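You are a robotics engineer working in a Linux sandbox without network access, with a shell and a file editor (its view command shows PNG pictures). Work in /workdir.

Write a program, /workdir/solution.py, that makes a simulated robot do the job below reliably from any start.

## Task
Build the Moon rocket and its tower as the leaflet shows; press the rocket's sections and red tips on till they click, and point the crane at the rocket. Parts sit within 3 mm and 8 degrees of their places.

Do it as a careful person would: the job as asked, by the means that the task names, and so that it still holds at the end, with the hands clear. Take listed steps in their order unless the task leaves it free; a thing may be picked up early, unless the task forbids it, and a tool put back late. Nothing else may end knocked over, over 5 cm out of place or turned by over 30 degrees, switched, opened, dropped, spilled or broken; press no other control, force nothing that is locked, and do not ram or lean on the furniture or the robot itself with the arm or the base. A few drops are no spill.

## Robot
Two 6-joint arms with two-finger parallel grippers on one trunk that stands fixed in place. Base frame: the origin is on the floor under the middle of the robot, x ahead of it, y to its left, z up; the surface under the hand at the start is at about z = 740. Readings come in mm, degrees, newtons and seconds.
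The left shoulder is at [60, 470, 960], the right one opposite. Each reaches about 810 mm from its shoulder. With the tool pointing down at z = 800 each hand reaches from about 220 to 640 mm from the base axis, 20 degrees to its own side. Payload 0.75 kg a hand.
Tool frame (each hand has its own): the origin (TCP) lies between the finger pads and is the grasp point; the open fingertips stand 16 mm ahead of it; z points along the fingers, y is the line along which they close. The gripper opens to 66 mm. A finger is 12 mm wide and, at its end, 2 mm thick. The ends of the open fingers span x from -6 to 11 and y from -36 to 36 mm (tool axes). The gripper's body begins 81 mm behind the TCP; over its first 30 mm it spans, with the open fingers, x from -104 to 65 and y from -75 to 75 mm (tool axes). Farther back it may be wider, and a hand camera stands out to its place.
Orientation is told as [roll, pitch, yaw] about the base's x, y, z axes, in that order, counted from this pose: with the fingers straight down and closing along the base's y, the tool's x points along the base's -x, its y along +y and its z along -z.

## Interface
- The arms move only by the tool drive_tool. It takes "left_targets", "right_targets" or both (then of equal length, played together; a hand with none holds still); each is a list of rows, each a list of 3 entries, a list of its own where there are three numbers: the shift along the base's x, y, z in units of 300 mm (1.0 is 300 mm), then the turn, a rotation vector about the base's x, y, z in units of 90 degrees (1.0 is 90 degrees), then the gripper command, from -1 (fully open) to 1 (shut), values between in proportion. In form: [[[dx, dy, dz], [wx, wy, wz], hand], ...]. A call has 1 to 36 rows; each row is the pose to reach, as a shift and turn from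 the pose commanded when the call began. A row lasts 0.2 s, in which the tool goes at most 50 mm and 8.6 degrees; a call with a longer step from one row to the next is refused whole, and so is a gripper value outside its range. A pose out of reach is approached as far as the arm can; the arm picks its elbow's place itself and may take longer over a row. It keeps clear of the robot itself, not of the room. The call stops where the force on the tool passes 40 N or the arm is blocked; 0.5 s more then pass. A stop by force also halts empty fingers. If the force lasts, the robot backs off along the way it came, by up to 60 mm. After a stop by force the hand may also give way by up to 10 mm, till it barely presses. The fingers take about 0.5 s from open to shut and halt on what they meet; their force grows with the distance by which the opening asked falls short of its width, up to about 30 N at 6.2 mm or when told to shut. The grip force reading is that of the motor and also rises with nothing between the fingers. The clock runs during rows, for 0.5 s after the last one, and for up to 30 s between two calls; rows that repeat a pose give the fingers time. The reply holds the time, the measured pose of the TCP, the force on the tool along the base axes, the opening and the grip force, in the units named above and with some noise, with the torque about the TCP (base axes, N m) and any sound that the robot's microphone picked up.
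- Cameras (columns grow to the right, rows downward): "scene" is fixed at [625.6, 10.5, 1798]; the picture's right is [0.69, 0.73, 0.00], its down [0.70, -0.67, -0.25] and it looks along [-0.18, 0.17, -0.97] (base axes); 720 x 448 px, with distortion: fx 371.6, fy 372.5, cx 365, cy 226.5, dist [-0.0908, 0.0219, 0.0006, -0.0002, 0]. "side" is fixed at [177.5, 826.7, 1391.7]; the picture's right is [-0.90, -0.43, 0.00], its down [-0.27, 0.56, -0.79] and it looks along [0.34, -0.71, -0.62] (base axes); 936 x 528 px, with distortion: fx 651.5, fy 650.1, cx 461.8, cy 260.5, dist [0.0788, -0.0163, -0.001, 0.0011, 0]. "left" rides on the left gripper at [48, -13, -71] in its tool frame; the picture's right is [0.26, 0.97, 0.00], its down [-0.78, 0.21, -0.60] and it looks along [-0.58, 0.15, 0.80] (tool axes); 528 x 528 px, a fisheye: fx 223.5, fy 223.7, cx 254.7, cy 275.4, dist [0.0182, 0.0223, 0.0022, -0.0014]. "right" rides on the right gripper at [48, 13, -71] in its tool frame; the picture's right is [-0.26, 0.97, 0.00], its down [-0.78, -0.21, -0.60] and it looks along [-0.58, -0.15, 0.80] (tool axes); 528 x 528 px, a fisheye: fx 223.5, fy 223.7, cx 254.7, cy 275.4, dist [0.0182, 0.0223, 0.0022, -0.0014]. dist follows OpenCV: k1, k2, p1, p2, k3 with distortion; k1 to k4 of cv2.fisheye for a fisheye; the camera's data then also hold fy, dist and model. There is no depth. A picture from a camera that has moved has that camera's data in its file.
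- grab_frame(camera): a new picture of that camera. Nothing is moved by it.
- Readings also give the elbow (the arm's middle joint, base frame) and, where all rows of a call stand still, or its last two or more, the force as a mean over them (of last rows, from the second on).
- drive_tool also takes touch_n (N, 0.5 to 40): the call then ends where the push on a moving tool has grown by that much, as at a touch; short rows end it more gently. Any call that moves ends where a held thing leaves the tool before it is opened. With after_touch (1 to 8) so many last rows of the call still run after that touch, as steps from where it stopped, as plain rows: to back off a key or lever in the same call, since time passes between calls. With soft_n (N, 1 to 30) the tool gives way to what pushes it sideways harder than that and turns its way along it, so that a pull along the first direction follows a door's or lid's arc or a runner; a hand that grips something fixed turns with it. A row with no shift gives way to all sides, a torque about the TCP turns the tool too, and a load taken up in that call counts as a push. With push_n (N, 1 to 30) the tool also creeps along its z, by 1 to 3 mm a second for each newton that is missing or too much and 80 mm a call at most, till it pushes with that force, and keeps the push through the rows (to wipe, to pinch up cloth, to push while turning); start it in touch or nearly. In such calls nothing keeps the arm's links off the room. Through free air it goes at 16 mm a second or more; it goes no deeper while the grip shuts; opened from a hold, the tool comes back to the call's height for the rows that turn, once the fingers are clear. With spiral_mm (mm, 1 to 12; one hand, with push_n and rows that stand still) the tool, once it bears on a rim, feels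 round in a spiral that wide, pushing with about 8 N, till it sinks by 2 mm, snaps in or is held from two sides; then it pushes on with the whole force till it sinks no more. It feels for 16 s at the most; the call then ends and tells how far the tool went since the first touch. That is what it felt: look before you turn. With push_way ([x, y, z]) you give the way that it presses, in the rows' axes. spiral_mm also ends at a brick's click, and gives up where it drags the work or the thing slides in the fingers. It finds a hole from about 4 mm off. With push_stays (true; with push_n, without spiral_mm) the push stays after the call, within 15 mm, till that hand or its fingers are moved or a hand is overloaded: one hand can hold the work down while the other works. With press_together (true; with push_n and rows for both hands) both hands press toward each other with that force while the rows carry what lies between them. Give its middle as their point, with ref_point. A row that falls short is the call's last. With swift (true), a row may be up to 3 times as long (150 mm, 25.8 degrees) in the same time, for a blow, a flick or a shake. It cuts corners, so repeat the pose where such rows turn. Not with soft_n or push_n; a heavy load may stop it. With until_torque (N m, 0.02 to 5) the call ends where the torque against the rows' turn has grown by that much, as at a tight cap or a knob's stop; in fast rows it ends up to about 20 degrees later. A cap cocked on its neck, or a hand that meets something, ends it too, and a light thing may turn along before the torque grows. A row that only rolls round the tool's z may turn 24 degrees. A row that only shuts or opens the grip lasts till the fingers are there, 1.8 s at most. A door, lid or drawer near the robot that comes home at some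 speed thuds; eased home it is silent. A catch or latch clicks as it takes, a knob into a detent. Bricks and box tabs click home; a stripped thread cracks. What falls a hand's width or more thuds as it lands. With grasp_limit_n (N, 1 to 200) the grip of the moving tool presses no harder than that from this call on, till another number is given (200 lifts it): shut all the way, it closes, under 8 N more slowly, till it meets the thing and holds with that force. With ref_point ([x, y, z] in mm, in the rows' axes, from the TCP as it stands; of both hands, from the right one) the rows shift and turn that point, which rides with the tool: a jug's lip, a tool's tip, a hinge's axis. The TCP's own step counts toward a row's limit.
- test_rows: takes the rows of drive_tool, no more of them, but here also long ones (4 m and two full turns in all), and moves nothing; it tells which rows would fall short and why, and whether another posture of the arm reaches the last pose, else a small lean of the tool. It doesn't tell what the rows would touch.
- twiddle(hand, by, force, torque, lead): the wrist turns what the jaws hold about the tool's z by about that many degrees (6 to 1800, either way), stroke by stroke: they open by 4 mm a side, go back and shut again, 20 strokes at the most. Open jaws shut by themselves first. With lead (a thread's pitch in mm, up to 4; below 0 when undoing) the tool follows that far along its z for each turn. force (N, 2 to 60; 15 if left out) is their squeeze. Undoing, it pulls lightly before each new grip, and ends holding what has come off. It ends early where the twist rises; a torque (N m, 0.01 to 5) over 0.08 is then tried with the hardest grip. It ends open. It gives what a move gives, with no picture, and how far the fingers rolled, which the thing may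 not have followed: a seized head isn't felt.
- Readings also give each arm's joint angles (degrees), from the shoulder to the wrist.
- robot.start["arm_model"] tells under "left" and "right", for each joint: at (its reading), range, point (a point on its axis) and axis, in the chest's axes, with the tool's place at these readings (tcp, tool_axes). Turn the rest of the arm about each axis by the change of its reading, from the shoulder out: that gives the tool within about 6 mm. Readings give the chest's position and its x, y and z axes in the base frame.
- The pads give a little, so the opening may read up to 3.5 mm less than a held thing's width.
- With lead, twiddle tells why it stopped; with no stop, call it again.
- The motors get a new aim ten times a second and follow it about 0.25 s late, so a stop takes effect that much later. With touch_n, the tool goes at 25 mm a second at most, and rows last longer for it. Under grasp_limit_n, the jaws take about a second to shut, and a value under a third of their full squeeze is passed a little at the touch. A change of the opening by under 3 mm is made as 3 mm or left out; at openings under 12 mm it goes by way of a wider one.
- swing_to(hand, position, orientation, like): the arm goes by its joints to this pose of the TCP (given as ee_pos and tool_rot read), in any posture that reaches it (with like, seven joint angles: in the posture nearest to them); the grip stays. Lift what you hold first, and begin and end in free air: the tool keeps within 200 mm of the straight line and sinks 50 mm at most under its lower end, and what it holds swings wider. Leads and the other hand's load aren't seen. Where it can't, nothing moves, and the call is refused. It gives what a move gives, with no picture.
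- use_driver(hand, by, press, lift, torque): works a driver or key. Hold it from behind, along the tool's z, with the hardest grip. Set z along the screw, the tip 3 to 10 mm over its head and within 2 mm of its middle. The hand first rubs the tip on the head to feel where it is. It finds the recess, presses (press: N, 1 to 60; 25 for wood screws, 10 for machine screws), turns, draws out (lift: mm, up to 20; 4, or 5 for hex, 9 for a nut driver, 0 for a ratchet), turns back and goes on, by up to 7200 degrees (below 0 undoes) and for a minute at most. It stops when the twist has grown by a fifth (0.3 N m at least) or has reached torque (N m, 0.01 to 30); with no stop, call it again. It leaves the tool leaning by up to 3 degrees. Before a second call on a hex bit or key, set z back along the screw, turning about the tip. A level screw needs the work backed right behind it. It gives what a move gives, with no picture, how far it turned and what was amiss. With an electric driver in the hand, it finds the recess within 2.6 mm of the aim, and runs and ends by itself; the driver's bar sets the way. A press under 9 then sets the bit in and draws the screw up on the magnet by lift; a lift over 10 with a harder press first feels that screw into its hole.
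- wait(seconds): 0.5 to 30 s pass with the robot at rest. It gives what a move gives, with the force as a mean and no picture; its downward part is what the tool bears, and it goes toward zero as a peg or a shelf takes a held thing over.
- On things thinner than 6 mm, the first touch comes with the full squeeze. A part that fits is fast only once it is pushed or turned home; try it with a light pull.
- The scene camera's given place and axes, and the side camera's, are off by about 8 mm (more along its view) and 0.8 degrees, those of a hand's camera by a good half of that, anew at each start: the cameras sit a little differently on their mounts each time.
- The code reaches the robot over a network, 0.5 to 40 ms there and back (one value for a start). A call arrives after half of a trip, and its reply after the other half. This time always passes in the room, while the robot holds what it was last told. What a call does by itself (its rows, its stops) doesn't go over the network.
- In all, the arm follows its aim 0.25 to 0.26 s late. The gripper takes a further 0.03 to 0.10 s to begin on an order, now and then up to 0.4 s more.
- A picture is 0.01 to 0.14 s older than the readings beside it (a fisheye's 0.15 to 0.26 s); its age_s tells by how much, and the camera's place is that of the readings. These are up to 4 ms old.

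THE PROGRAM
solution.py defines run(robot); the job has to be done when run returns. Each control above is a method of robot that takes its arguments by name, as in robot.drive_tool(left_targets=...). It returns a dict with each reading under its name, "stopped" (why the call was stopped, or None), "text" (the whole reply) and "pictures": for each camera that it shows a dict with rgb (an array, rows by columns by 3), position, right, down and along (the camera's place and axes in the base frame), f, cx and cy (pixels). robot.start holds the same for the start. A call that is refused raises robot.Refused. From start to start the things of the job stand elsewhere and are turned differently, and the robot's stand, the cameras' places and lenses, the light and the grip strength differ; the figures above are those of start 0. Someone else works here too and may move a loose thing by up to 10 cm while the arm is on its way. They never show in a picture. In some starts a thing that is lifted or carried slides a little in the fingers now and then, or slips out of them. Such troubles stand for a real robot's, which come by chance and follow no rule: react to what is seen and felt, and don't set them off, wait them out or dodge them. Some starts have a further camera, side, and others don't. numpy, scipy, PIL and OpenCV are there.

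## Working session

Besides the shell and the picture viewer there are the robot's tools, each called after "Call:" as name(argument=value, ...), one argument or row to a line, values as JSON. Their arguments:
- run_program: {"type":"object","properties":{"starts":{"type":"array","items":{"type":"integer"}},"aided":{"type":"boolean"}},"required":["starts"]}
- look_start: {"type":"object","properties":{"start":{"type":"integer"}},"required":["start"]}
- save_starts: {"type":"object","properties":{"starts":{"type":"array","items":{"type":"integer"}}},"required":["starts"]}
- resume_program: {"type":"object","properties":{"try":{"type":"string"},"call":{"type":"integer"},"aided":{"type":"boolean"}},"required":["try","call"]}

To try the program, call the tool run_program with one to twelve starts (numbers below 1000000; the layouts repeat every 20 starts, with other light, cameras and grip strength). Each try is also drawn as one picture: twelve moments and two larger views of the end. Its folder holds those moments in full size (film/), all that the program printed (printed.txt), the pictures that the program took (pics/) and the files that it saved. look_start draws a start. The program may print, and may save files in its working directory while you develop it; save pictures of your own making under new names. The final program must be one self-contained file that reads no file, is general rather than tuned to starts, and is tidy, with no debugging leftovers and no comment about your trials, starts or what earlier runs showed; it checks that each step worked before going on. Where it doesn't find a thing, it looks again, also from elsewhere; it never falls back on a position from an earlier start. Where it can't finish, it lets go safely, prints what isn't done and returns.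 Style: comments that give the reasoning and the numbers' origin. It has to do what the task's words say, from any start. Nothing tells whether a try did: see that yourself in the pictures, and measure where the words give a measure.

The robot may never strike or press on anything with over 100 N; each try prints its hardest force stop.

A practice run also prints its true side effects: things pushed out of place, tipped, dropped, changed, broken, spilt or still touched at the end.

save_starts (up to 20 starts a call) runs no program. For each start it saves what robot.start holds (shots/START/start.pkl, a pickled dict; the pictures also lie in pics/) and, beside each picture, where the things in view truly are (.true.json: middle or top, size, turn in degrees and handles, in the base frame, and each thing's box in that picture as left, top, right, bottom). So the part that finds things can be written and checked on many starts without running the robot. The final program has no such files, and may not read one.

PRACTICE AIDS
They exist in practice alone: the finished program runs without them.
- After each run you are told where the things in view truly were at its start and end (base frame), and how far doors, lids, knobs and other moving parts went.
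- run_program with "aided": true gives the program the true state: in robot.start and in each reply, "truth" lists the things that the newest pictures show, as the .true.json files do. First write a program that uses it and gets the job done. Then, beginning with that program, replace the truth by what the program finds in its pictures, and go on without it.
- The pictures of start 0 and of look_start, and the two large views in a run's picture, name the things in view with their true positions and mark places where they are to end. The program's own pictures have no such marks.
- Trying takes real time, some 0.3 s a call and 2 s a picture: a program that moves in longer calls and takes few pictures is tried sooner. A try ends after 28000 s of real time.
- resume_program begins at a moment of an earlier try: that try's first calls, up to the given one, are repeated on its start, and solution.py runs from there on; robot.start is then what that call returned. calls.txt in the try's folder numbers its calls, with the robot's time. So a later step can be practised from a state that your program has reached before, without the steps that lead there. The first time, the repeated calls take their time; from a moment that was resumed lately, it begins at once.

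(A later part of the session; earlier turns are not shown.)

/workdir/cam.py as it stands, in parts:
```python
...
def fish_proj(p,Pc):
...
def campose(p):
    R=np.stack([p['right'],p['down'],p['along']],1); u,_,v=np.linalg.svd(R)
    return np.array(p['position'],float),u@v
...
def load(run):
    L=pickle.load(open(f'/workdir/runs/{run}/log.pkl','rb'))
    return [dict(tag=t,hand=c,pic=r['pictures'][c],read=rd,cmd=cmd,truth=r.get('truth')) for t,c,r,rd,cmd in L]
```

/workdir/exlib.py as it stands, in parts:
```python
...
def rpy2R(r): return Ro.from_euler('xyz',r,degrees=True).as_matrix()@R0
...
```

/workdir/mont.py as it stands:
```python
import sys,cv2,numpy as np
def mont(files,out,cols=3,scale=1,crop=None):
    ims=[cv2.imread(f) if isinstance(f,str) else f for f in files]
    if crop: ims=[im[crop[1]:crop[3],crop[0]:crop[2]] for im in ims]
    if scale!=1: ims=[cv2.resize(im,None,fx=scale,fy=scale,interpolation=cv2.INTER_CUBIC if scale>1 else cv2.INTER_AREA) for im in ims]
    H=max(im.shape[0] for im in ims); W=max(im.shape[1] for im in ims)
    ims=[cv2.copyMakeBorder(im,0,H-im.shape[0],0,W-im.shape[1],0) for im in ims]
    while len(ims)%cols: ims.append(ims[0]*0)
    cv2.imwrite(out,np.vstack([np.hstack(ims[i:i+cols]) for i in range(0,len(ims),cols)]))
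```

Call:
run_program(
  starts=[2,6,13],
  aided=true,
)

```text
start 2: the program ran to its end; ended at 252 s after 207 calls; force stops 0; side effects: none; picture: runs/004_start2/film.png
truly, at the start (base frame, mm): launch pad middle [420.0, 47.0, 758.0], turned 136.0 degrees; tail section middle [390.0, 395.0, 765.0], turned -93.0 degrees; red tail fin middle [282.0, 389.0, 761.0], turned -93.0 degrees; red tail fin middle [277.0, 294.0, 761.0], turned -93.0 degrees; red tail fin middle [323.0, 387.0, 761.0], turned -93.0 degrees; red tail fin middle [319.0, 292.0, 761.0], turned -93.0 degrees; strap-on booster middle [481.0, 316.0, 797.0], turned -93.0 degrees; tower section middle [485.0, -230.0, 800.0], turned -90.0 degrees; strap-on booster middle [479.0, 256.0, 797.0], turned -93.0 degrees; tower section middle [485.0, -290.0, 800.0], turned -90.0 degrees; yellow crane middle [395.0, -282.0, 759.0], turned -38.0 degrees; first stage middle [482.0, 391.0, 788.0], turned -93.0 degrees; black interstage ring middle [298.0, -153.0, 756.0], turned -90.0 degrees; second stage middle [482.0, -153.0, 776.0], turned -90.0 degrees; third stage middle [390.0, -145.0, 767.0], turned -90.0 degrees; silver capsule middle [298.0, -227.0, 761.0], turned -90.0 degrees
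truly, at the end (base frame, mm): launch pad middle [420.0, 47.0, 758.0], turned 136.0 degrees; tail section middle [390.0, 395.0, 765.0], turned -93.0 degrees; red tail fin middle [282.0, 389.0, 761.0], turned -93.0 degrees; red tail fin middle [277.0, 294.0, 761.0], turned -93.0 degrees; red tail fin middle [323.0, 387.0, 761.0], turned -93.0 degrees; red tail fin middle [319.0, 292.0, 761.0], turned -93.0 degrees; strap-on booster middle [481.0, 316.0, 797.0], turned -93.0 degrees; tower section middle [485.0, -230.0, 800.0], turned -90.0 degrees; strap-on booster middle [479.0, 256.0, 797.0], turned -93.0 degrees; tower section middle [485.0, -290.0, 800.0], turned -90.0 degrees; yellow crane middle [395.0, -282.0, 759.0], turned -38.0 degrees; first stage middle [482.0, 391.0, 788.0], turned -93.0 degrees; black interstage ring middle [298.0, -153.0, 756.0], turned -90.0 degrees; second stage middle [482.0, -153.0, 776.0], turned -90.0 degrees; third stage middle [390.0, -145.0, 767.0], turned -90.0 degrees; silver capsule middle [298.0, -227.0, 761.0], turned -90.0 degrees
.4  998.5] [  0.  -21.   31.4] at [349.6, -155.9, 991.3] [0.7, -19.6, 31.2] F [0.1, -0.8, -2.0] w 65.8 0.1 None [] 0.6s
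right t 212.7 cmd [ 411.1 -244.5  935.7] [  1.5 -21.6  45.2] at [409.4, -242.7, 944.1] [2.8, -21.8, 44.9] F [0.4, 0.5, 3.0] w 65.8 0.1 None [] 0.8s
right t 214.6 cmd [ 355.  -179.7  953.7] [-3.3  6.4 48.2] at [352.6, -183.0, 956.1] [-2.0, 6.9, 48.3] F [-3.3, -3.9, -1.6] w 65.8 0.1 None [] 0.9s
right t 217.5 cmd [ 372.6 -156.1  938. ] [ -0.  -49.1  12.4] at [374.3, -157.9, 945.3] [0.9, -49.5, 12.5] F [1.5, -0.2, 2.7] w 65.8 0.0 None [] 1.4s
right t 219.1 cmd [ 326.7 -200.3  937.7] [  0.  -45.9  11. ] at [328.9, -201.7, 941.1] [0.4, -46.1, 11.1] F [1.8, 3.0, -1.7] w 65.8 0.0 None [] 0.7s
right t 221.2 cmd [ 326.9 -233.  1029.6] [ 1.1 -9.3 11.4] at [322.9, -234.2, 1032.7] [1.7, -9.1, 11.6] F [-3.7, -2.4, -1.9] w 65.8 0.1 None [] 1.0s
right t 223.3 cmd [ 381.3 -177.4  943. ] [ -3.7 -24.3  48.1] at [379.4, -176.3, 950.5] [-2.2, -24.4, 48.0] F [-0.6, 1.2, 1.6] w 65.8 0.0 None [] 1.0s
right t 226.0 cmd [ 332.6 -205.8 1040.6] [  0.  -41.9 -13.6] at [331.7, -210.0, 1042.5] [-0.7, -42.0, -12.5] F [-0.8, -3.0, -0.4] w 65.8 0.1 None [] 1.3s
right t 228.3 cmd [ 426.5 -186.3  981.8] [  3.5 -17.6  21.9] at [421.9, -187.9, 982.9] [4.5, -17.3, 21.9] F [-4.1, -2.4, -1.5] w 65.8 0.2 None [] 1.0s
right t 231.5 cmd [ 398.7 -216.3 1001.2] [-0.4 -4.  95.6] at [396.2, -218.1, 1003.4] [1.9, -4.0, 94.9] F [-4.7, -2.5, -1.9] w 65.8 0.2 None [] 1.4s
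right t 233.2 cmd [ 325.8 -197.9  994.3] [ -0.  -26.1 105.6] at [326.0, -195.7, 995.5] [2.9, -26.1, 104.8] F [3.9, 2.9, 1.0] w 65.8 0.1 None [] 0.8s
right t 237.3 cmd [ 321.7 -242.6 1012.8] [ -0.  -11.7   0.4] at [319.4, -246.8, 1016.4] [0.2, -11.4, 0.7] F [-1.8, -3.6, -1.9] w 65.8 0.0 None [] 1.9s
right t 240.8 cmd [ 346.7 -160.3  911.6] [ 0.  -8.9 90. ] at [342.0, -164.3, 914.0] [2.2, -8.7, 89.5] F [-2.8, -1.5, -0.1] w 65.8 0.1 None [] 1.6s
right t 243.4 cmd [ 373.2 -149.9 1012.9] [ -0.  -23.6  40.8] at [372.6, -154.3, 1005.0] [1.1, -21.6, 40.8] F [-0.2, -0.7, -3.0] w 65.8 0.1 None [] 1.2s
right t 245.9 cmd [ 362.5 -161.   998.4] [ -0.  -11.3  95.6] at [357.9, -162.0, 1001.3] [2.6, -11.1, 95.1] F [-3.7, -3.5, -2.0] w 65.8 0.1 None [] 1.3s
right t 248.8 cmd [ 411.  -151.6 1023.7] [  0.  -39.7  36.4] at [413.1, -152.5, 1021.0] [1.0, -38.8, 36.4] F [3.9, 3.0, -0.2] w 65.8 0.1 None [] 1.3s
right t 251.5 cmd [ 300. -400. 1000.] [0. 0. 0.] at [300.7, -398.2, 1006.9] [1.0, -0.3, 0.0] F [2.9, 1.6, 0.4] w 65.8 0.2 None [] 1.2s

start 6: the program ran to its end; ended at 264 s after 207 calls; force stops 0; side effects: none; picture: runs/004_start6/film.png
truly, at the start (base frame, mm): launch pad middle [427.0, 81.0, 758.0], turned 11.0 degrees; tail section middle [440.0, 395.0, 765.0], turned -90.0 degrees; red tail fin middle [332.0, 384.0, 761.0], turned -90.0 degrees; red tail fin middle [332.0, 289.0, 761.0], turned -90.0 degrees; red tail fin middle [374.0, 384.0, 761.0], turned -90.0 degrees; red tail fin middle [374.0, 289.0, 761.0], turned -90.0 degrees; strap-on booster middle [535.0, 320.0, 797.0], turned -90.0 degrees; tower section middle [535.0, -230.0, 800.0], turned -90.0 degrees; strap-on booster middle [535.0, 260.0, 797.0], turned -90.0 degrees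; tower section middle [535.0, -290.0, 800.0], turned -90.0 degrees; yellow crane middle [442.0, -259.0, 759.0], turned -5.0 degrees; first stage middle [532.0, 395.0, 788.0], turned -90.0 degrees; black interstage ring middle [348.0, -153.0, 756.0], turned -90.0 degrees; second stage middle [532.0, -153.0, 776.0], turned -90.0 degrees; third stage middle [440.0, -145.0, 767.0], turned -90.0 degrees; silver capsule middle [348.0, -227.0, 761.0], turned -90.0 degrees
truly, at the end (base frame, mm): launch pad middle [427.0, 81.0, 758.0], turned 11.0 degrees; tail section middle [440.0, 395.0, 765.0], turned -90.0 degrees; red tail fin middle [332.0, 384.0, 761.0], turned -90.0 degrees; red tail fin middle [332.0, 289.0, 761.0], turned -90.0 degrees; red tail fin middle [374.0, 384.0, 761.0], turned -90.0 degrees; red tail fin middle [374.0, 289.0, 761.0], turned -90.0 degrees; strap-on booster middle [535.0, 320.0, 797.0], turned -90.0 degrees; tower section middle [535.0, -230.0, 800.0], turned -90.0 degrees; strap-on booster middle [535.0, 260.0, 797.0], turned -90.0 degrees; tower section middle [535.0, -290.0, 800.0], turned -90.0 degrees; yellow crane middle [442.0, -259.0, 759.0], turned -5.0 degrees; first stage middle [532.0, 395.0, 788.0], turned -90.0 degrees; black interstage ring middle [348.0, -153.0, 756.0], turned -90.0 degrees; second stage middle [532.0, -153.0, 776.0], turned -90.0 degrees; third stage middle [440.0, -145.0, 767.0], turned -90.0 degrees; silver capsule middle [348.0, -227.0, 761.0], turned -90.0 degrees
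 466.1 -225.4  903. ] [ -6.3 -11.4  32.4] at [464.7, -223.9, 908.8] [-5.3, -11.8, 32.8] F [0.1, 0.0, 1.4] w 65.7 0.0 None [] 0.7s
right t 222.2 cmd [ 402.6 -237.7  965.6] [ 0.  -9.2  9.8] at [402.7, -238.4, 965.6] [0.2, -8.8, 10.1] F [4.0, 2.2, 0.8] w 65.7 0.1 None [] 0.8s
right t 224.0 cmd [ 452.5 -175.7  902.6] [ 0.   3.9 -3.7] at [451.2, -179.9, 903.6] [-0.2, 3.7, -3.6] F [-4.9, -4.6, -0.5] w 65.7 0.1 None [] 0.8s
right t 227.0 cmd [ 452.4 -182.9 1032.4] [ -0.  -25.7  58.2] at [453.4, -179.2, 1027.9] [1.9, -24.7, 57.7] F [3.6, 2.4, 0.5] w 65.7 0.1 None [] 1.4s
right t 229.0 cmd [ 412.8 -242.3  905.4] [  0.  -35.2  86.1] at [411.7, -239.3, 913.7] [1.3, -35.8, 85.9] F [0.2, 0.2, 2.2] w 65.7 0.2 None [] 1.0s
right t 231.0 cmd [ 453.9 -219.9 1043.4] [ -1.3 -16.7  84.1] at [454.8, -222.3, 1044.6] [1.0, -17.0, 83.6] F [-4.9, -2.1, -1.3] w 65.7 0.0 None [] 1.0s
right t 235.0 cmd [ 381.3 -235.   932.2] [  0.  -34.1 -15.6] at [382.6, -236.5, 939.2] [0.3, -34.7, -15.3] F [0.2, -0.6, 0.9] w 65.7 0.0 None [] 1.9s
right t 237.7 cmd [ 469.8 -163.1  996.9] [  0.  -11.5  39.5] at [466.1, -162.8, 996.0] [0.9, -11.0, 39.6] F [-5.2, -2.6, -1.7] w 65.7 0.1 None [] 1.4s
right t 239.7 cmd [ 388.9 -215.7  999.2] [ -6.6 -33.7  59.8] at [388.8, -213.8, 998.5] [-4.9, -33.1, 59.4] F [2.9, 3.4, 1.5] w 65.7 0.2 None [] 1.0s
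right t 241.9 cmd [ 393.4 -244.4  983. ] [  0.  -29.5  20.8] at [392.7, -246.6, 987.3] [0.6, -29.6, 20.7] F [-0.8, -0.6, 0.1] w 65.7 0.1 None [] 1.1s
right t 244.9 cmd [ 370.2 -188.9 1029.8] [  0.  -42.5  85.2] at [367.8, -189.6, 1030.4] [2.4, -42.6, 84.4] F [-3.7, -1.2, -0.6] w 65.7 0.0 None [] 1.4s
right t 249.1 cmd [ 430.7 -259.   913.7] [  0.  -28.2 -21.8] at [428.3, -262.7, 915.5] [-0.4, -28.5, -21.3] F [-3.8, -2.2, 0.1] w 65.7 0.1 None [] 1.9s
right t 252.5 cmd [ 442.4 -212.3  924.4] [-1.6  9.6 52.4] at [440.5, -213.1, 925.9] [-0.5, 9.9, 52.3] F [-3.9, -2.9, -0.7] w 65.7 0.1 None [] 1.6s
right t 254.5 cmd [ 387.5 -158.1 1039.1] [ 0.  -3.7 70. ] at [390.3, -159.8, 1029.6] [2.0, -2.3, 69.2] F [-0.2, -0.2, -2.5] w 65.7 0.1 None [] 0.9s
right t 256.7 cmd [ 382.9 -251.8  908.7] [-0.5 -4.1 97.5] at [384.1, -251.0, 909.9] [1.8, -4.3, 97.4] F [2.3, 1.7, 0.4] w 65.7 0.1 None [] 1.1s
right t 261.2 cmd [ 441.6 -206.2 1014.8] [ -0.   -2.3 -24. ] at [442.6, -208.2, 1016.6] [-0.2, -2.6, -23.9] F [-1.9, -1.4, 0.0] w 65.7 0.0 None [] 2.1s
right t 263.8 cmd [ 300. -400. 1000.] [0. 0. 0.] at [301.3, -398.0, 1006.5] [0.4, -0.1, 0.0] F [3.9, 2.7, 2.0] w 65.7 0.1 None [] 1.2s

start 13: the program ran to its end; ended at 256 s after 207 calls; force stops 0; side effects: none; picture: runs/004_start13/film.png
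truly, at the start (base frame, mm): launch pad middle [447.0, 63.0, 758.0], turned -52.0 degrees; tail section middle [440.0, 395.0, 765.0], turned -90.0 degrees; red tail fin middle [332.0, 384.0, 761.0], turned -90.0 degrees; red tail fin middle [332.0, 289.0, 761.0], turned -90.0 degrees; red tail fin middle [374.0, 384.0, 761.0], turned -90.0 degrees; red tail fin middle [374.0, 289.0, 761.0], turned -90.0 degrees; strap-on booster middle [535.0, 320.0, 797.0], turned -90.0 degrees; tower section middle [551.0, -230.0, 800.0], turned -89.0 degrees; strap-on booster middle [535.0, 260.0, 797.0], turned -90.0 degrees; tower section middle [551.0, -290.0, 800.0], turned -89.0 degrees; yellow crane middle [454.0, -273.0, 759.0], turned -69.0 degrees; first stage middle [532.0, 395.0, 788.0], turned -90.0 degrees; black interstage ring middle [363.0, -155.0, 756.0], turned -89.0 degrees; second stage middle [547.0, -153.0, 776.0], turned -89.0 degrees; third stage middle [455.0, -146.0, 767.0], turned -89.0 degrees; silver capsule middle [364.0, -229.0, 761.0], turned -89.0 degrees
truly, at the end (base frame, mm): launch pad middle [447.0, 63.0, 758.0], turned -52.0 degrees; tail section middle [440.0, 395.0, 765.0], turned -90.0 degrees; red tail fin middle [332.0, 384.0, 761.0], turned -90.0 degrees; red tail fin middle [332.0, 289.0, 761.0], turned -90.0 degrees; red tail fin middle [374.0, 384.0, 761.0], turned -90.0 degrees; red tail fin middle [374.0, 289.0, 761.0], turned -90.0 degrees; strap-on booster middle [535.0, 320.0, 797.0], turned -90.0 degrees; tower section middle [551.0, -230.0, 800.0], turned -89.0 degrees; strap-on booster middle [535.0, 260.0, 797.0], turned -90.0 degrees; tower section middle [551.0, -290.0, 800.0], turned -89.0 degrees; yellow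 crane middle [454.0, -273.0, 759.0], turned -69.0 degrees; first stage middle [532.0, 395.0, 788.0], turned -90.0 degrees; black interstage ring middle [363.0, -155.0, 756.0], turned -89.0 degrees; second stage middle [547.0, -153.0, 776.0], turned -89.0 degrees; third stage middle [455.0, -146.0, 767.0], turned -89.0 degrees; silver capsule middle [364.0, -229.0, 761.0], turned -89.0 degrees
d [ 481.1 -226.4  903. ] [ -6.3 -11.4  31.3] at [478.7, -226.2, 907.8] [-5.2, -11.5, 31.6] F [0.5, 1.2, 2.0] w 65.9 0.0 None [] 0.6s
right t 215.6 cmd [ 417.6 -238.7  965.6] [ 0.  -9.2  8.6] at [418.2, -240.3, 962.3] [0.1, -8.4, 8.9] F [4.6, 2.7, 0.1] w 65.9 0.1 None [] 0.8s
right t 217.3 cmd [ 467.5 -176.7  902.6] [ 0.   3.9 -4.8] at [465.3, -180.8, 903.4] [0.3, 4.1, -4.8] F [-4.8, -3.8, 0.5] w 65.9 0.1 None [] 0.9s
right t 220.3 cmd [ 467.4 -183.9 1032.4] [ -0.  -25.7  57. ] at [466.6, -182.4, 1025.0] [2.1, -24.4, 56.5] F [4.1, 3.0, 1.0] w 65.9 0.0 None [] 1.3s
right t 222.2 cmd [ 427.8 -243.3  905.4] [  0.  -35.2  84.9] at [425.9, -242.7, 911.5] [1.6, -35.6, 84.7] F [1.0, 1.0, 1.7] w 65.9 0.1 None [] 0.9s
right t 224.1 cmd [ 468.9 -220.9 1043.4] [ -1.3 -16.7  83. ] at [466.3, -224.8, 1043.7] [0.9, -16.8, 82.8] F [-4.9, -2.8, -2.8] w 65.9 0.0 None [] 0.9s
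right t 228.1 cmd [ 396.3 -236.   932.2] [  0.  -34.1 -16.9] at [395.7, -237.8, 937.4] [0.5, -34.3, -16.7] F [0.5, -0.5, 0.9] w 65.9 0.0 None [] 1.8s
right t 230.8 cmd [ 484.8 -164.1  996.9] [ -0.  -11.5  38.5] at [480.2, -164.7, 995.1] [1.2, -10.6, 38.5] F [-5.3, -3.9, -1.2] w 65.9 0.1 None [] 1.3s
right t 232.7 cmd [ 403.9 -216.7  999.2] [ -6.6 -33.7  58.5] at [402.6, -215.4, 997.1] [-5.0, -32.7, 58.3] F [3.1, 2.1, 0.6] w 65.9 0.1 None [] 1.0s
right t 234.9 cmd [ 408.4 -245.4  983. ] [  0.  -29.5  19.5] at [406.6, -249.3, 984.5] [0.7, -29.1, 19.7] F [-2.6, -2.4, -1.0] w 65.9 0.1 None [] 1.0s
right t 237.8 cmd [ 385.2 -189.9 1029.8] [ -0.  -42.5  83.8] at [380.7, -190.9, 1030.3] [2.5, -42.3, 82.9] F [-3.2, -1.0, -1.0] w 65.9 0.0 None [] 1.4s
right t 241.9 cmd [ 445.7 -260.   913.7] [ -0.  -28.2 -22.9] at [441.9, -264.4, 915.4] [0.0, -28.1, -22.7] F [-2.3, -3.1, -0.1] w 65.9 0.1 None [] 1.8s
right t 245.3 cmd [ 457.4 -213.3  924.4] [-1.6  9.6 51.2] at [454.3, -215.1, 925.6] [-0.3, 9.9, 51.1] F [-5.7, -4.0, -0.4] w 65.9 0.0 None [] 1.5s
right t 247.2 cmd [ 402.5 -159.1 1039.1] [ 0.  -3.7 68.7] at [402.9, -160.9, 1028.3] [2.4, -1.9, 68.2] F [0.2, 0.2, -2.7] w 65.9 0.0 None [] 0.9s
right t 249.3 cmd [ 397.9 -252.8  908.7] [-0.5 -4.1 96.2] at [394.4, -253.0, 906.2] [2.1, -4.0, 96.0] F [3.6, 2.1, -0.4] w 65.9 0.1 None [] 1.0s
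right t 253.9 cmd [ 456.6 -207.2 1014.8] [  0.   -2.3 -25.1] at [455.2, -210.7, 1015.0] [0.1, -2.2, -24.9] F [-5.0, -4.2, -1.5] w 65.9 0.1 None [] 2.1s
right t 256.4 cmd [ 300. -400. 1000.] [0. 0. 0.] at [299.8, -398.0, 1004.4] [0.6, 0.0, -0.2] F [3.1, 1.5, 0.8] w 65.9 0.0 None [] 1.3s
```

```bash
cd /workdir; ls -lt --time-style=full-iso runs | head
```

```text
total 20
drwxr-xr-x 4 agent agent 4096 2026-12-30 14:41:36.006145678 +0000 004_start6
drwxr-xr-x 4 agent agent 4096 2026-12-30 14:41:33.102145572 +0000 004_start13
drwxr-xr-x 4 agent agent 4096 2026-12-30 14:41:25.706145301 +0000 004_start2
drwxr-xr-x 4 agent agent 4096 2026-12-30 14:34:49.678130827 +0000 003_start0
drwxr-xr-x 3 agent agent 4096 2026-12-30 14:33:48.858128604 +0000 002_start12
```

```bash
cd /workdir; python3 -c "
from cam import *; from mont import *
mont([f'shots/{i}/pics/000_{h}.png' for i in range(20) for h in ('left','right')],'v/a.png',8,0.5,(70,60,470,400))
L=load('004_start2')
mont([L[i]['pic']['rgb'][...,::-1] for i in (0,2,4,5,48,53)],'v/b.png',3,1)
print([l['read'][l['hand']+'_gripper_width'] for l in L[:6]])
"
```

```text
[66.0, 53.0, 40.0, 26.0, 13.0, 0.0]
```

View /workdir/v/a.png

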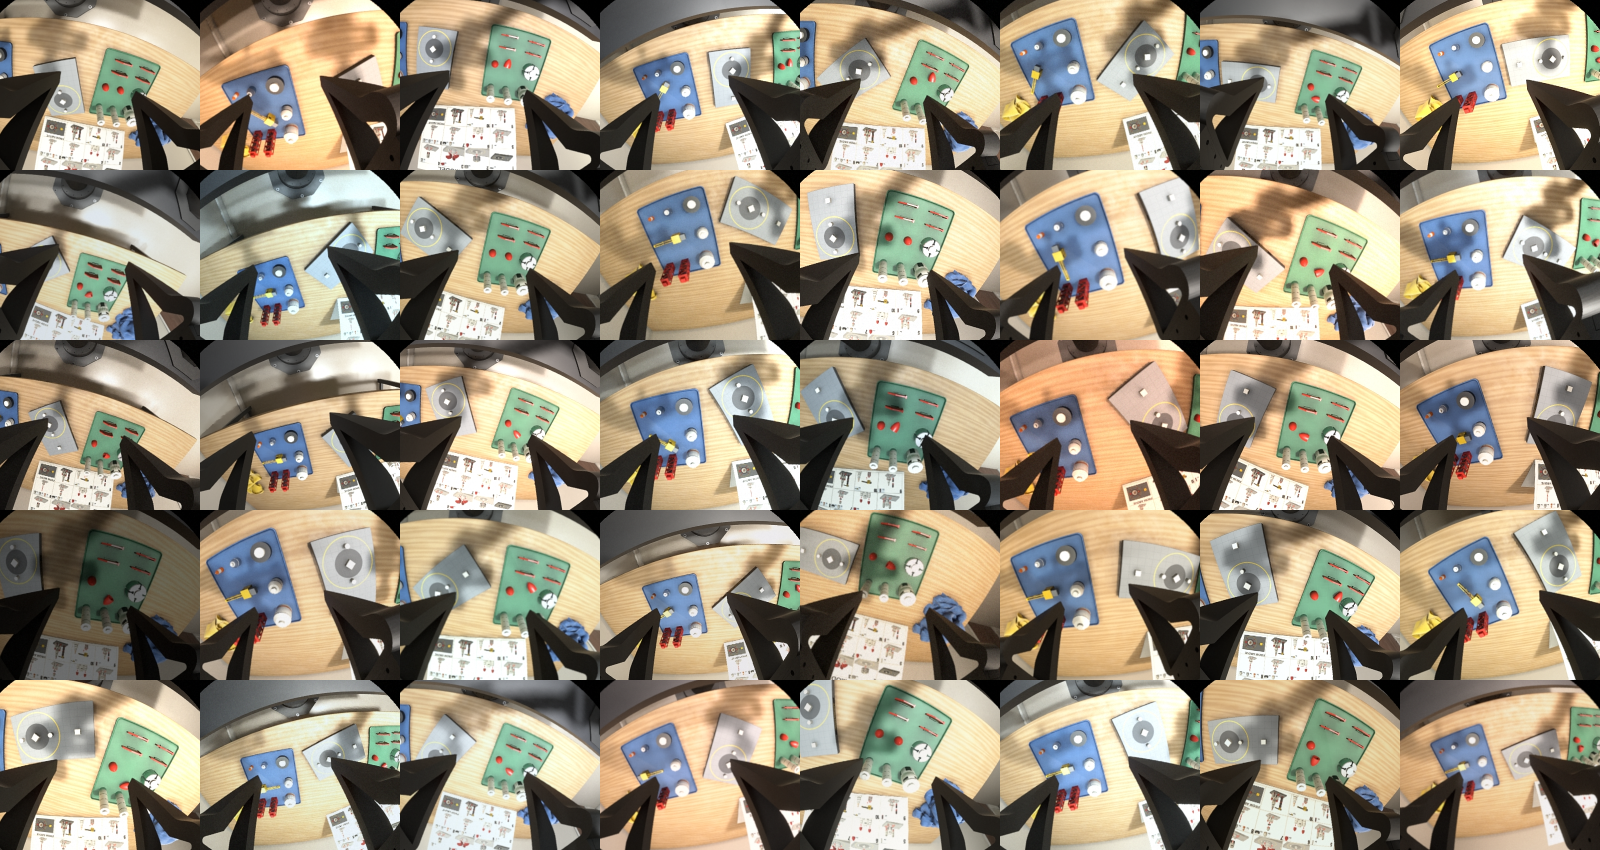

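View /workdir/v/b.png

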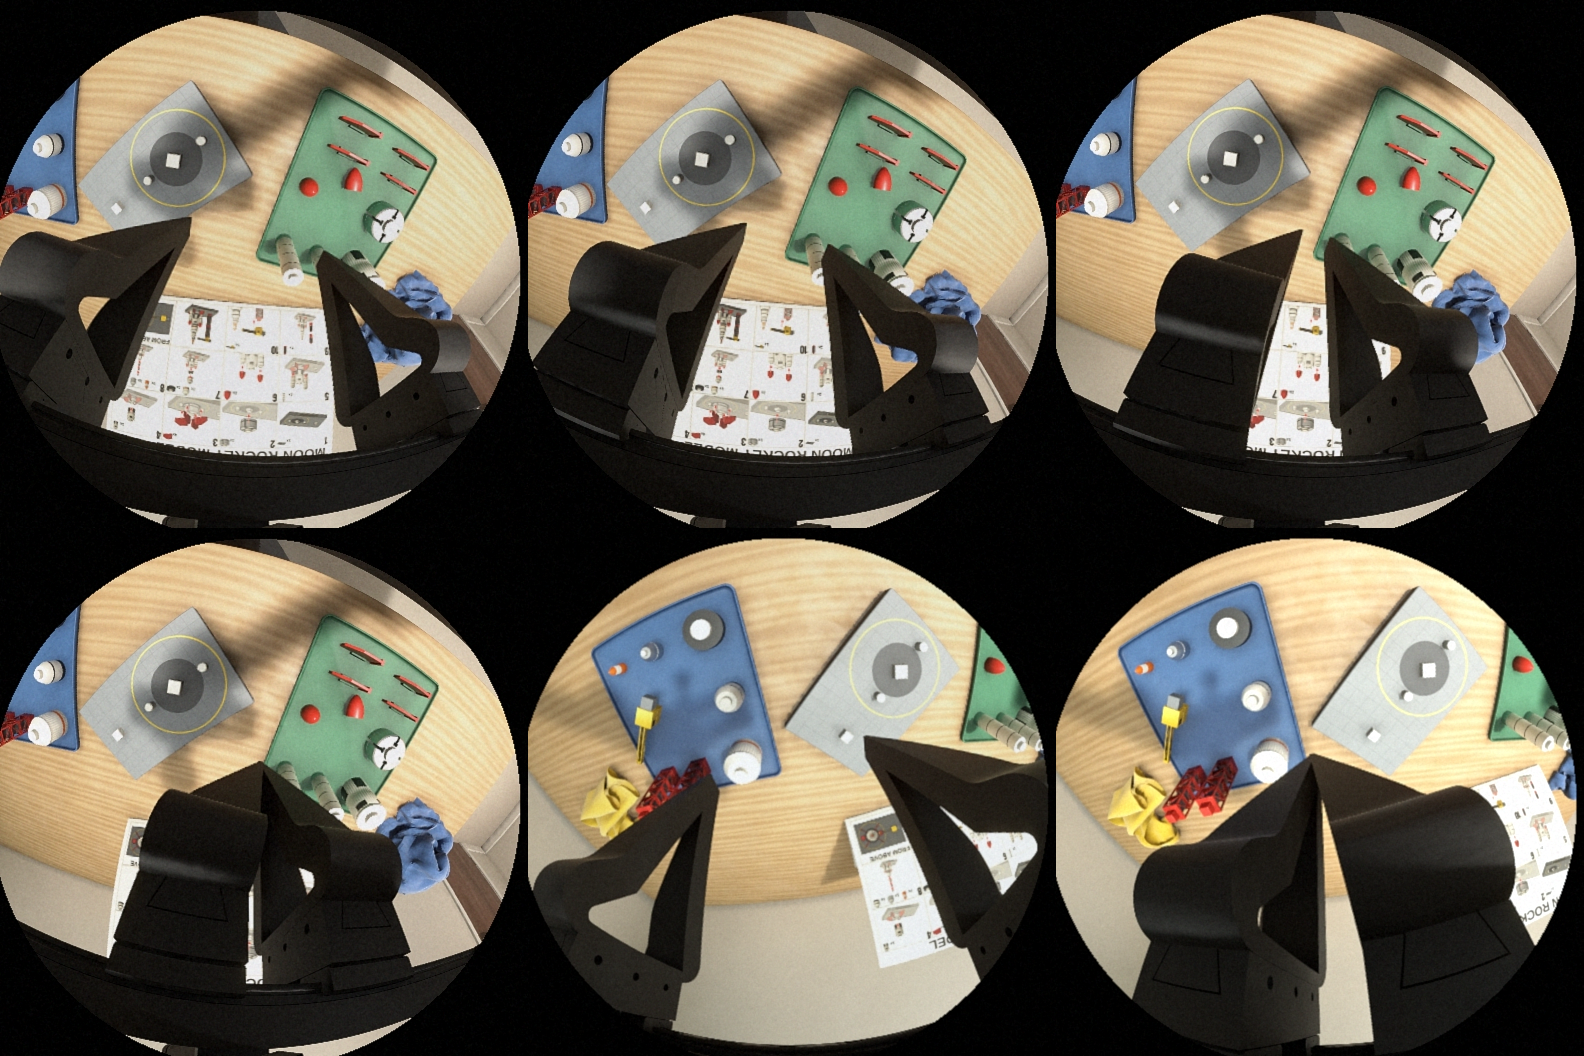

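```bash
cd /workdir; cat >> mont.py <<'E'
def zoom(im,box,s,gamma=1,grid=20):
    x0,y0,x1,y1=box
    im=(255*(im/255.)**gamma).astype(np.uint8)
    z=cv2.resize(np.ascontiguousarray(im[y0:y1,x0:x1]),None,fx=s,fy=s,interpolation=cv2.INTER_CUBIC)
    if grid:
        for x in range(-(-x0//grid)*grid,x1,grid):
            u=int((x-x0+.5)*s); cv2.line(z,(u,0),(u,8),(0,255,255)); cv2.putText(z,str(x),(u-10,20),0,.35,(0,255,255))
            for y in range(-(-y0//grid)*grid,y1,grid): cv2.circle(z,(u,int((y-y0+.5)*s)),1,(255,255,0))
        for y in range(-(-y0//grid)*grid,y1,grid):
            v=int((y-y0+.5)*s); cv2.putText(z,str(y),(0,v+3),0,.35,(0,255,255))
    return z
E
python3 -c "
from cam import *; from mont import *
L=load('004_start2')
mont([zoom(L[i]['pic']['rgb'][...,::-1],(0,190,528,470),3,.5) for i in (0,3)],'v/b.png',1,1)
"
```

```text
(no output)
```

View /workdir/v/b.png

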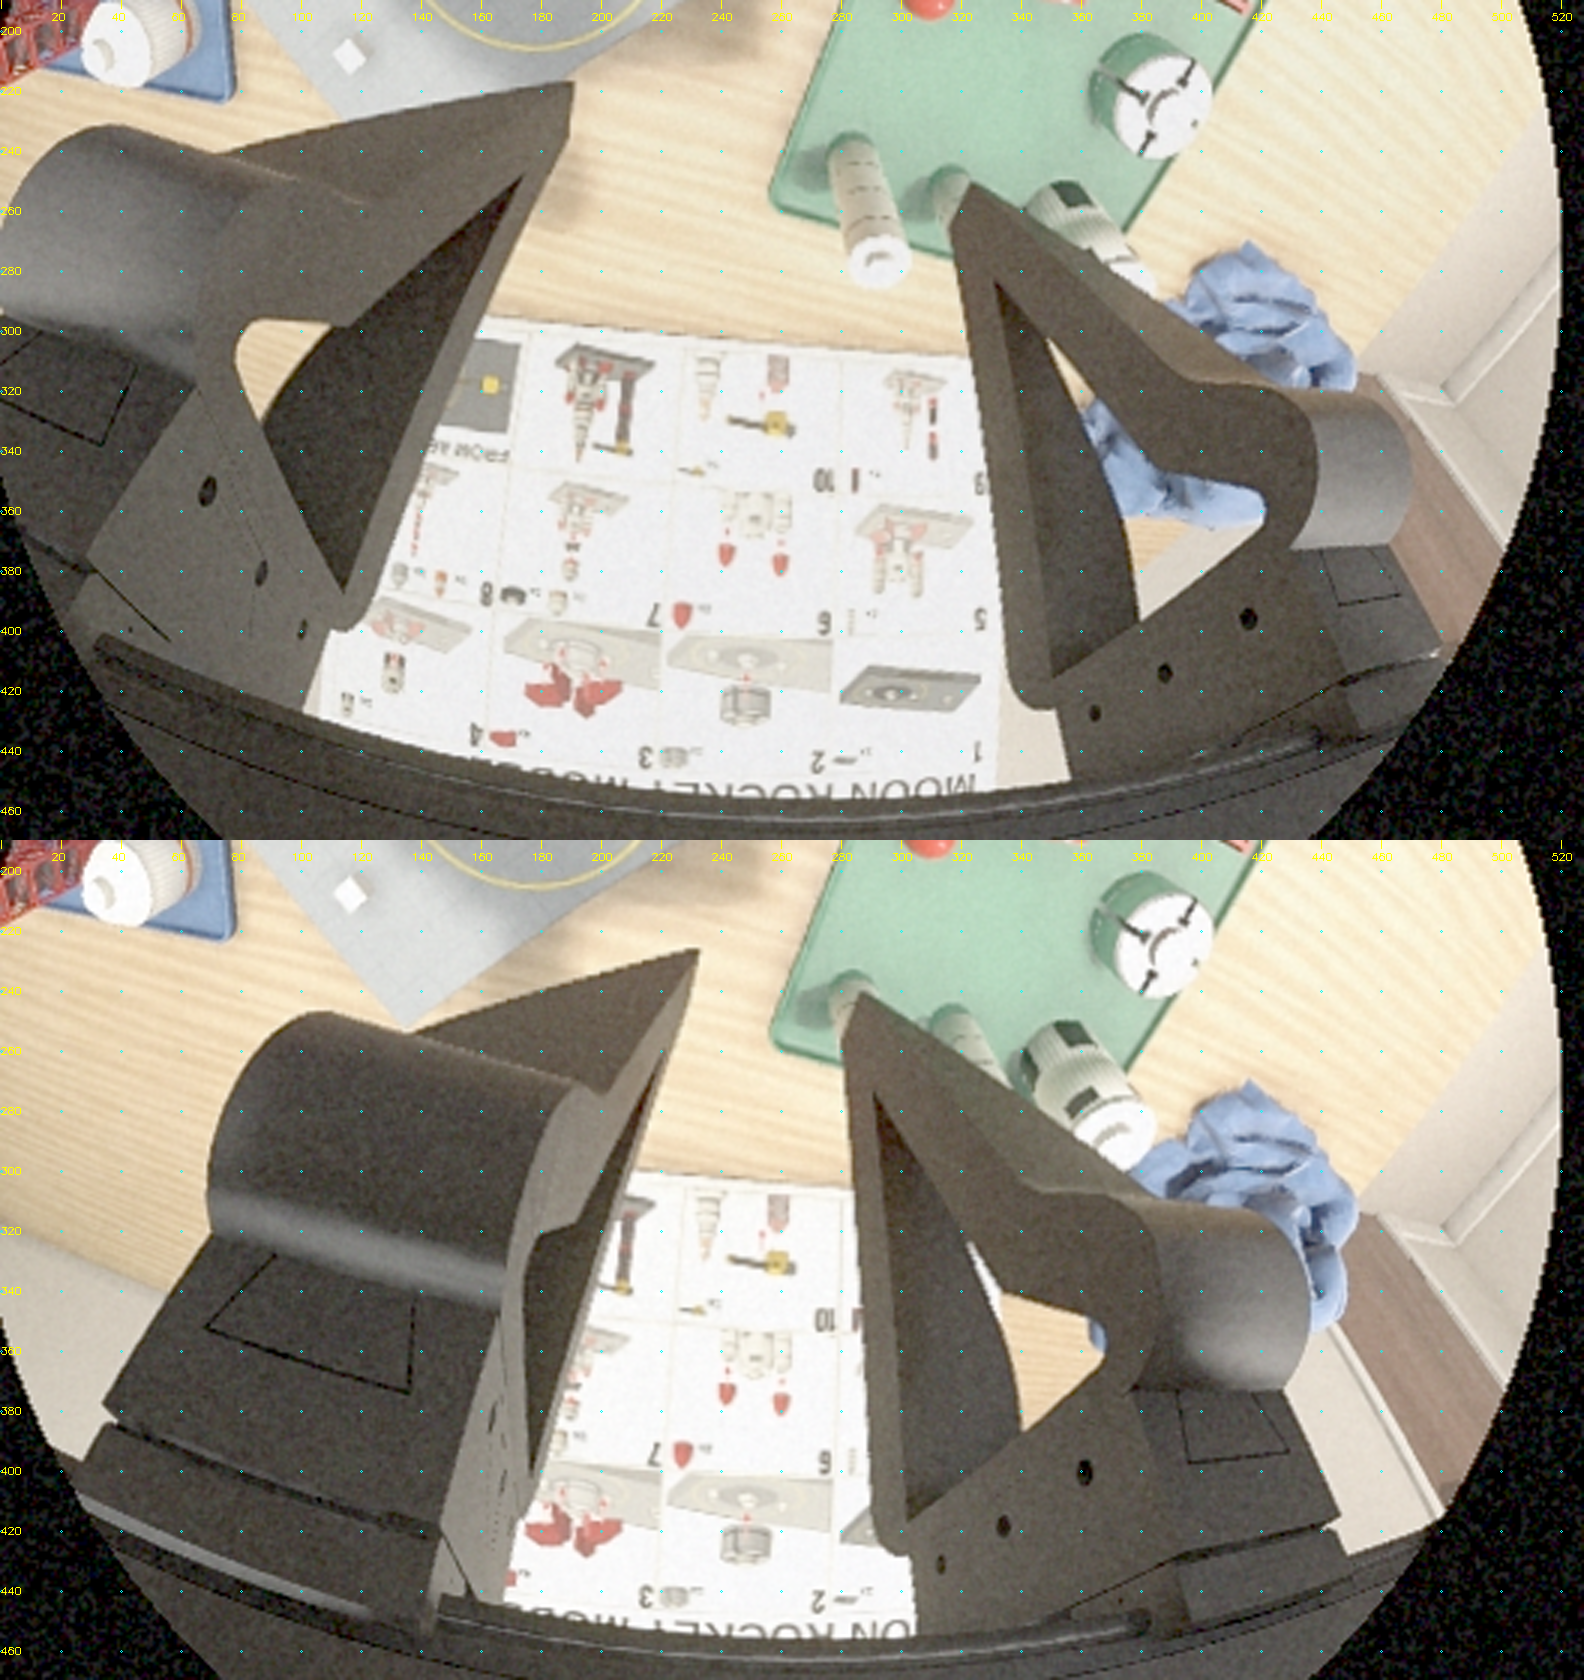

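```bash
cd /workdir; cat > tri.py <<'E'
from cam import *; from exlib import *
from scipy.optimize import least_squares
L=load('004_start2')
p=L[0]['pic']; c,R=campose(p); rd=L[0]['read']
Rt=rpy2R(rd['left_tool_rot']); print('mount',Rt.T@(c-rd['left_ee_pos']),'\n',(Rt.T@R).round(4))
Rm=Rt.T@R
F={'tip+':[(573,82),(970,182),(698,948),(861,991)],'tip-':[(569,135),(947,228),None,(842,1040)],
'apex':[(523,174),(995,277),None,(875,1090)],'holefar':[(345,595),(1052,680),(531,1475),(908,1522)],
's1':[(208,490),(1248,618),(493,1415),(1085,1472)],'s2':[(261,572),(1165,672),(502,1480),(1004,1526)],'s3':[(303,630),(1095,713),None,(940,1564)],
'kn0':[(365,202),(1190,380),(605,1092),(1040,1188)],'holenear':[(350,327),(1155,465),(577,1222),(1000,1290)],
'knbase':[(197,385),(1292,548),(500,1312),(1133,1390)],'knbaseout':[None,(1392,545),(213,1232),(1282,1390)],'baseout':[None,(1440,652),(104,1405),(1340,1517)],
'farstep':[(330,630),(1057,710),(520,1535),(912,1555)]}
def res(x):
    r=[]
    for i,(k,o) in enumerate(F.items()):
        P=x[1+3*i:4+3*i]
        for j,q in enumerate(o):
            if q is None: continue
            s=-1 if j%2==0 else 1; w=66 if j<2 else 26
            uv=fish_proj(p,(np.array([P[0],s*(P[1]+w/2),P[2]])-[48,x[0],-71])@Rm)
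            r+=list(uv-[q[0]/3-.33,190+(q[1]-(840 if j>1 else 0))/3-.33])
    return r
o=least_squares(res,[-13]+[0,0,-20]*len(F)); print(o.x[0],np.std(o.fun))
for i,k in enumerate(F): print(k,o.x[1+3*i:4+3*i].round(1))
E
python3 tri.py
```

```text
mount [ 47.69337291 -12.77072783 -70.69625656] 
 [[ 2.558e-01 -7.759e-01 -5.766e-01]
 [ 9.667e-01  2.056e-01  1.522e-01]
 [ 4.000e-04 -5.963e-01  8.027e-01]]
-14.316889088945329 0.8120153881506972
tip+ [ 3.7  0.6 25.5]
tip- [-6.   0.4 25.3]
apex [-2.5  2.5  6.7]
holefar [-21.7   7.5 -47.4]
s1 [  8.3   7.9 -54. ]
s2 [ -3.9   8.  -53.9]
s3 [-16.5   8.2 -54. ]
kn0 [ 16.4   5.5 -31.3]
holenear [  6.5   6.  -35.3]
knbase [ 15.7   7.8 -51.1]
knbaseout [ 15.4  26.7 -51.1]
baseout [ 14.3  27.6 -62.9]
farstep [-22.    7.5 -52. ]
```

```bash
cd /workdir; python3 -c "
from cam import *; from mont import *
L=load('003_start0')
a=[zoom(L[2]['pic']['rgb'][...,::-1],(110,30,350,270),3,.8),zoom(L[2]['pic']['rgb'][...,::-1],(120,180,360,420),3,.8),zoom(L[12]['pic']['rgb'][...,::-1],(140,110,380,350),3,.8),zoom(L[12]['pic']['rgb'][...,::-1],(180,220,420,460),3,.8)]
mont(a,'v/b.png',2,1)
"
```

```text
(no output)
```

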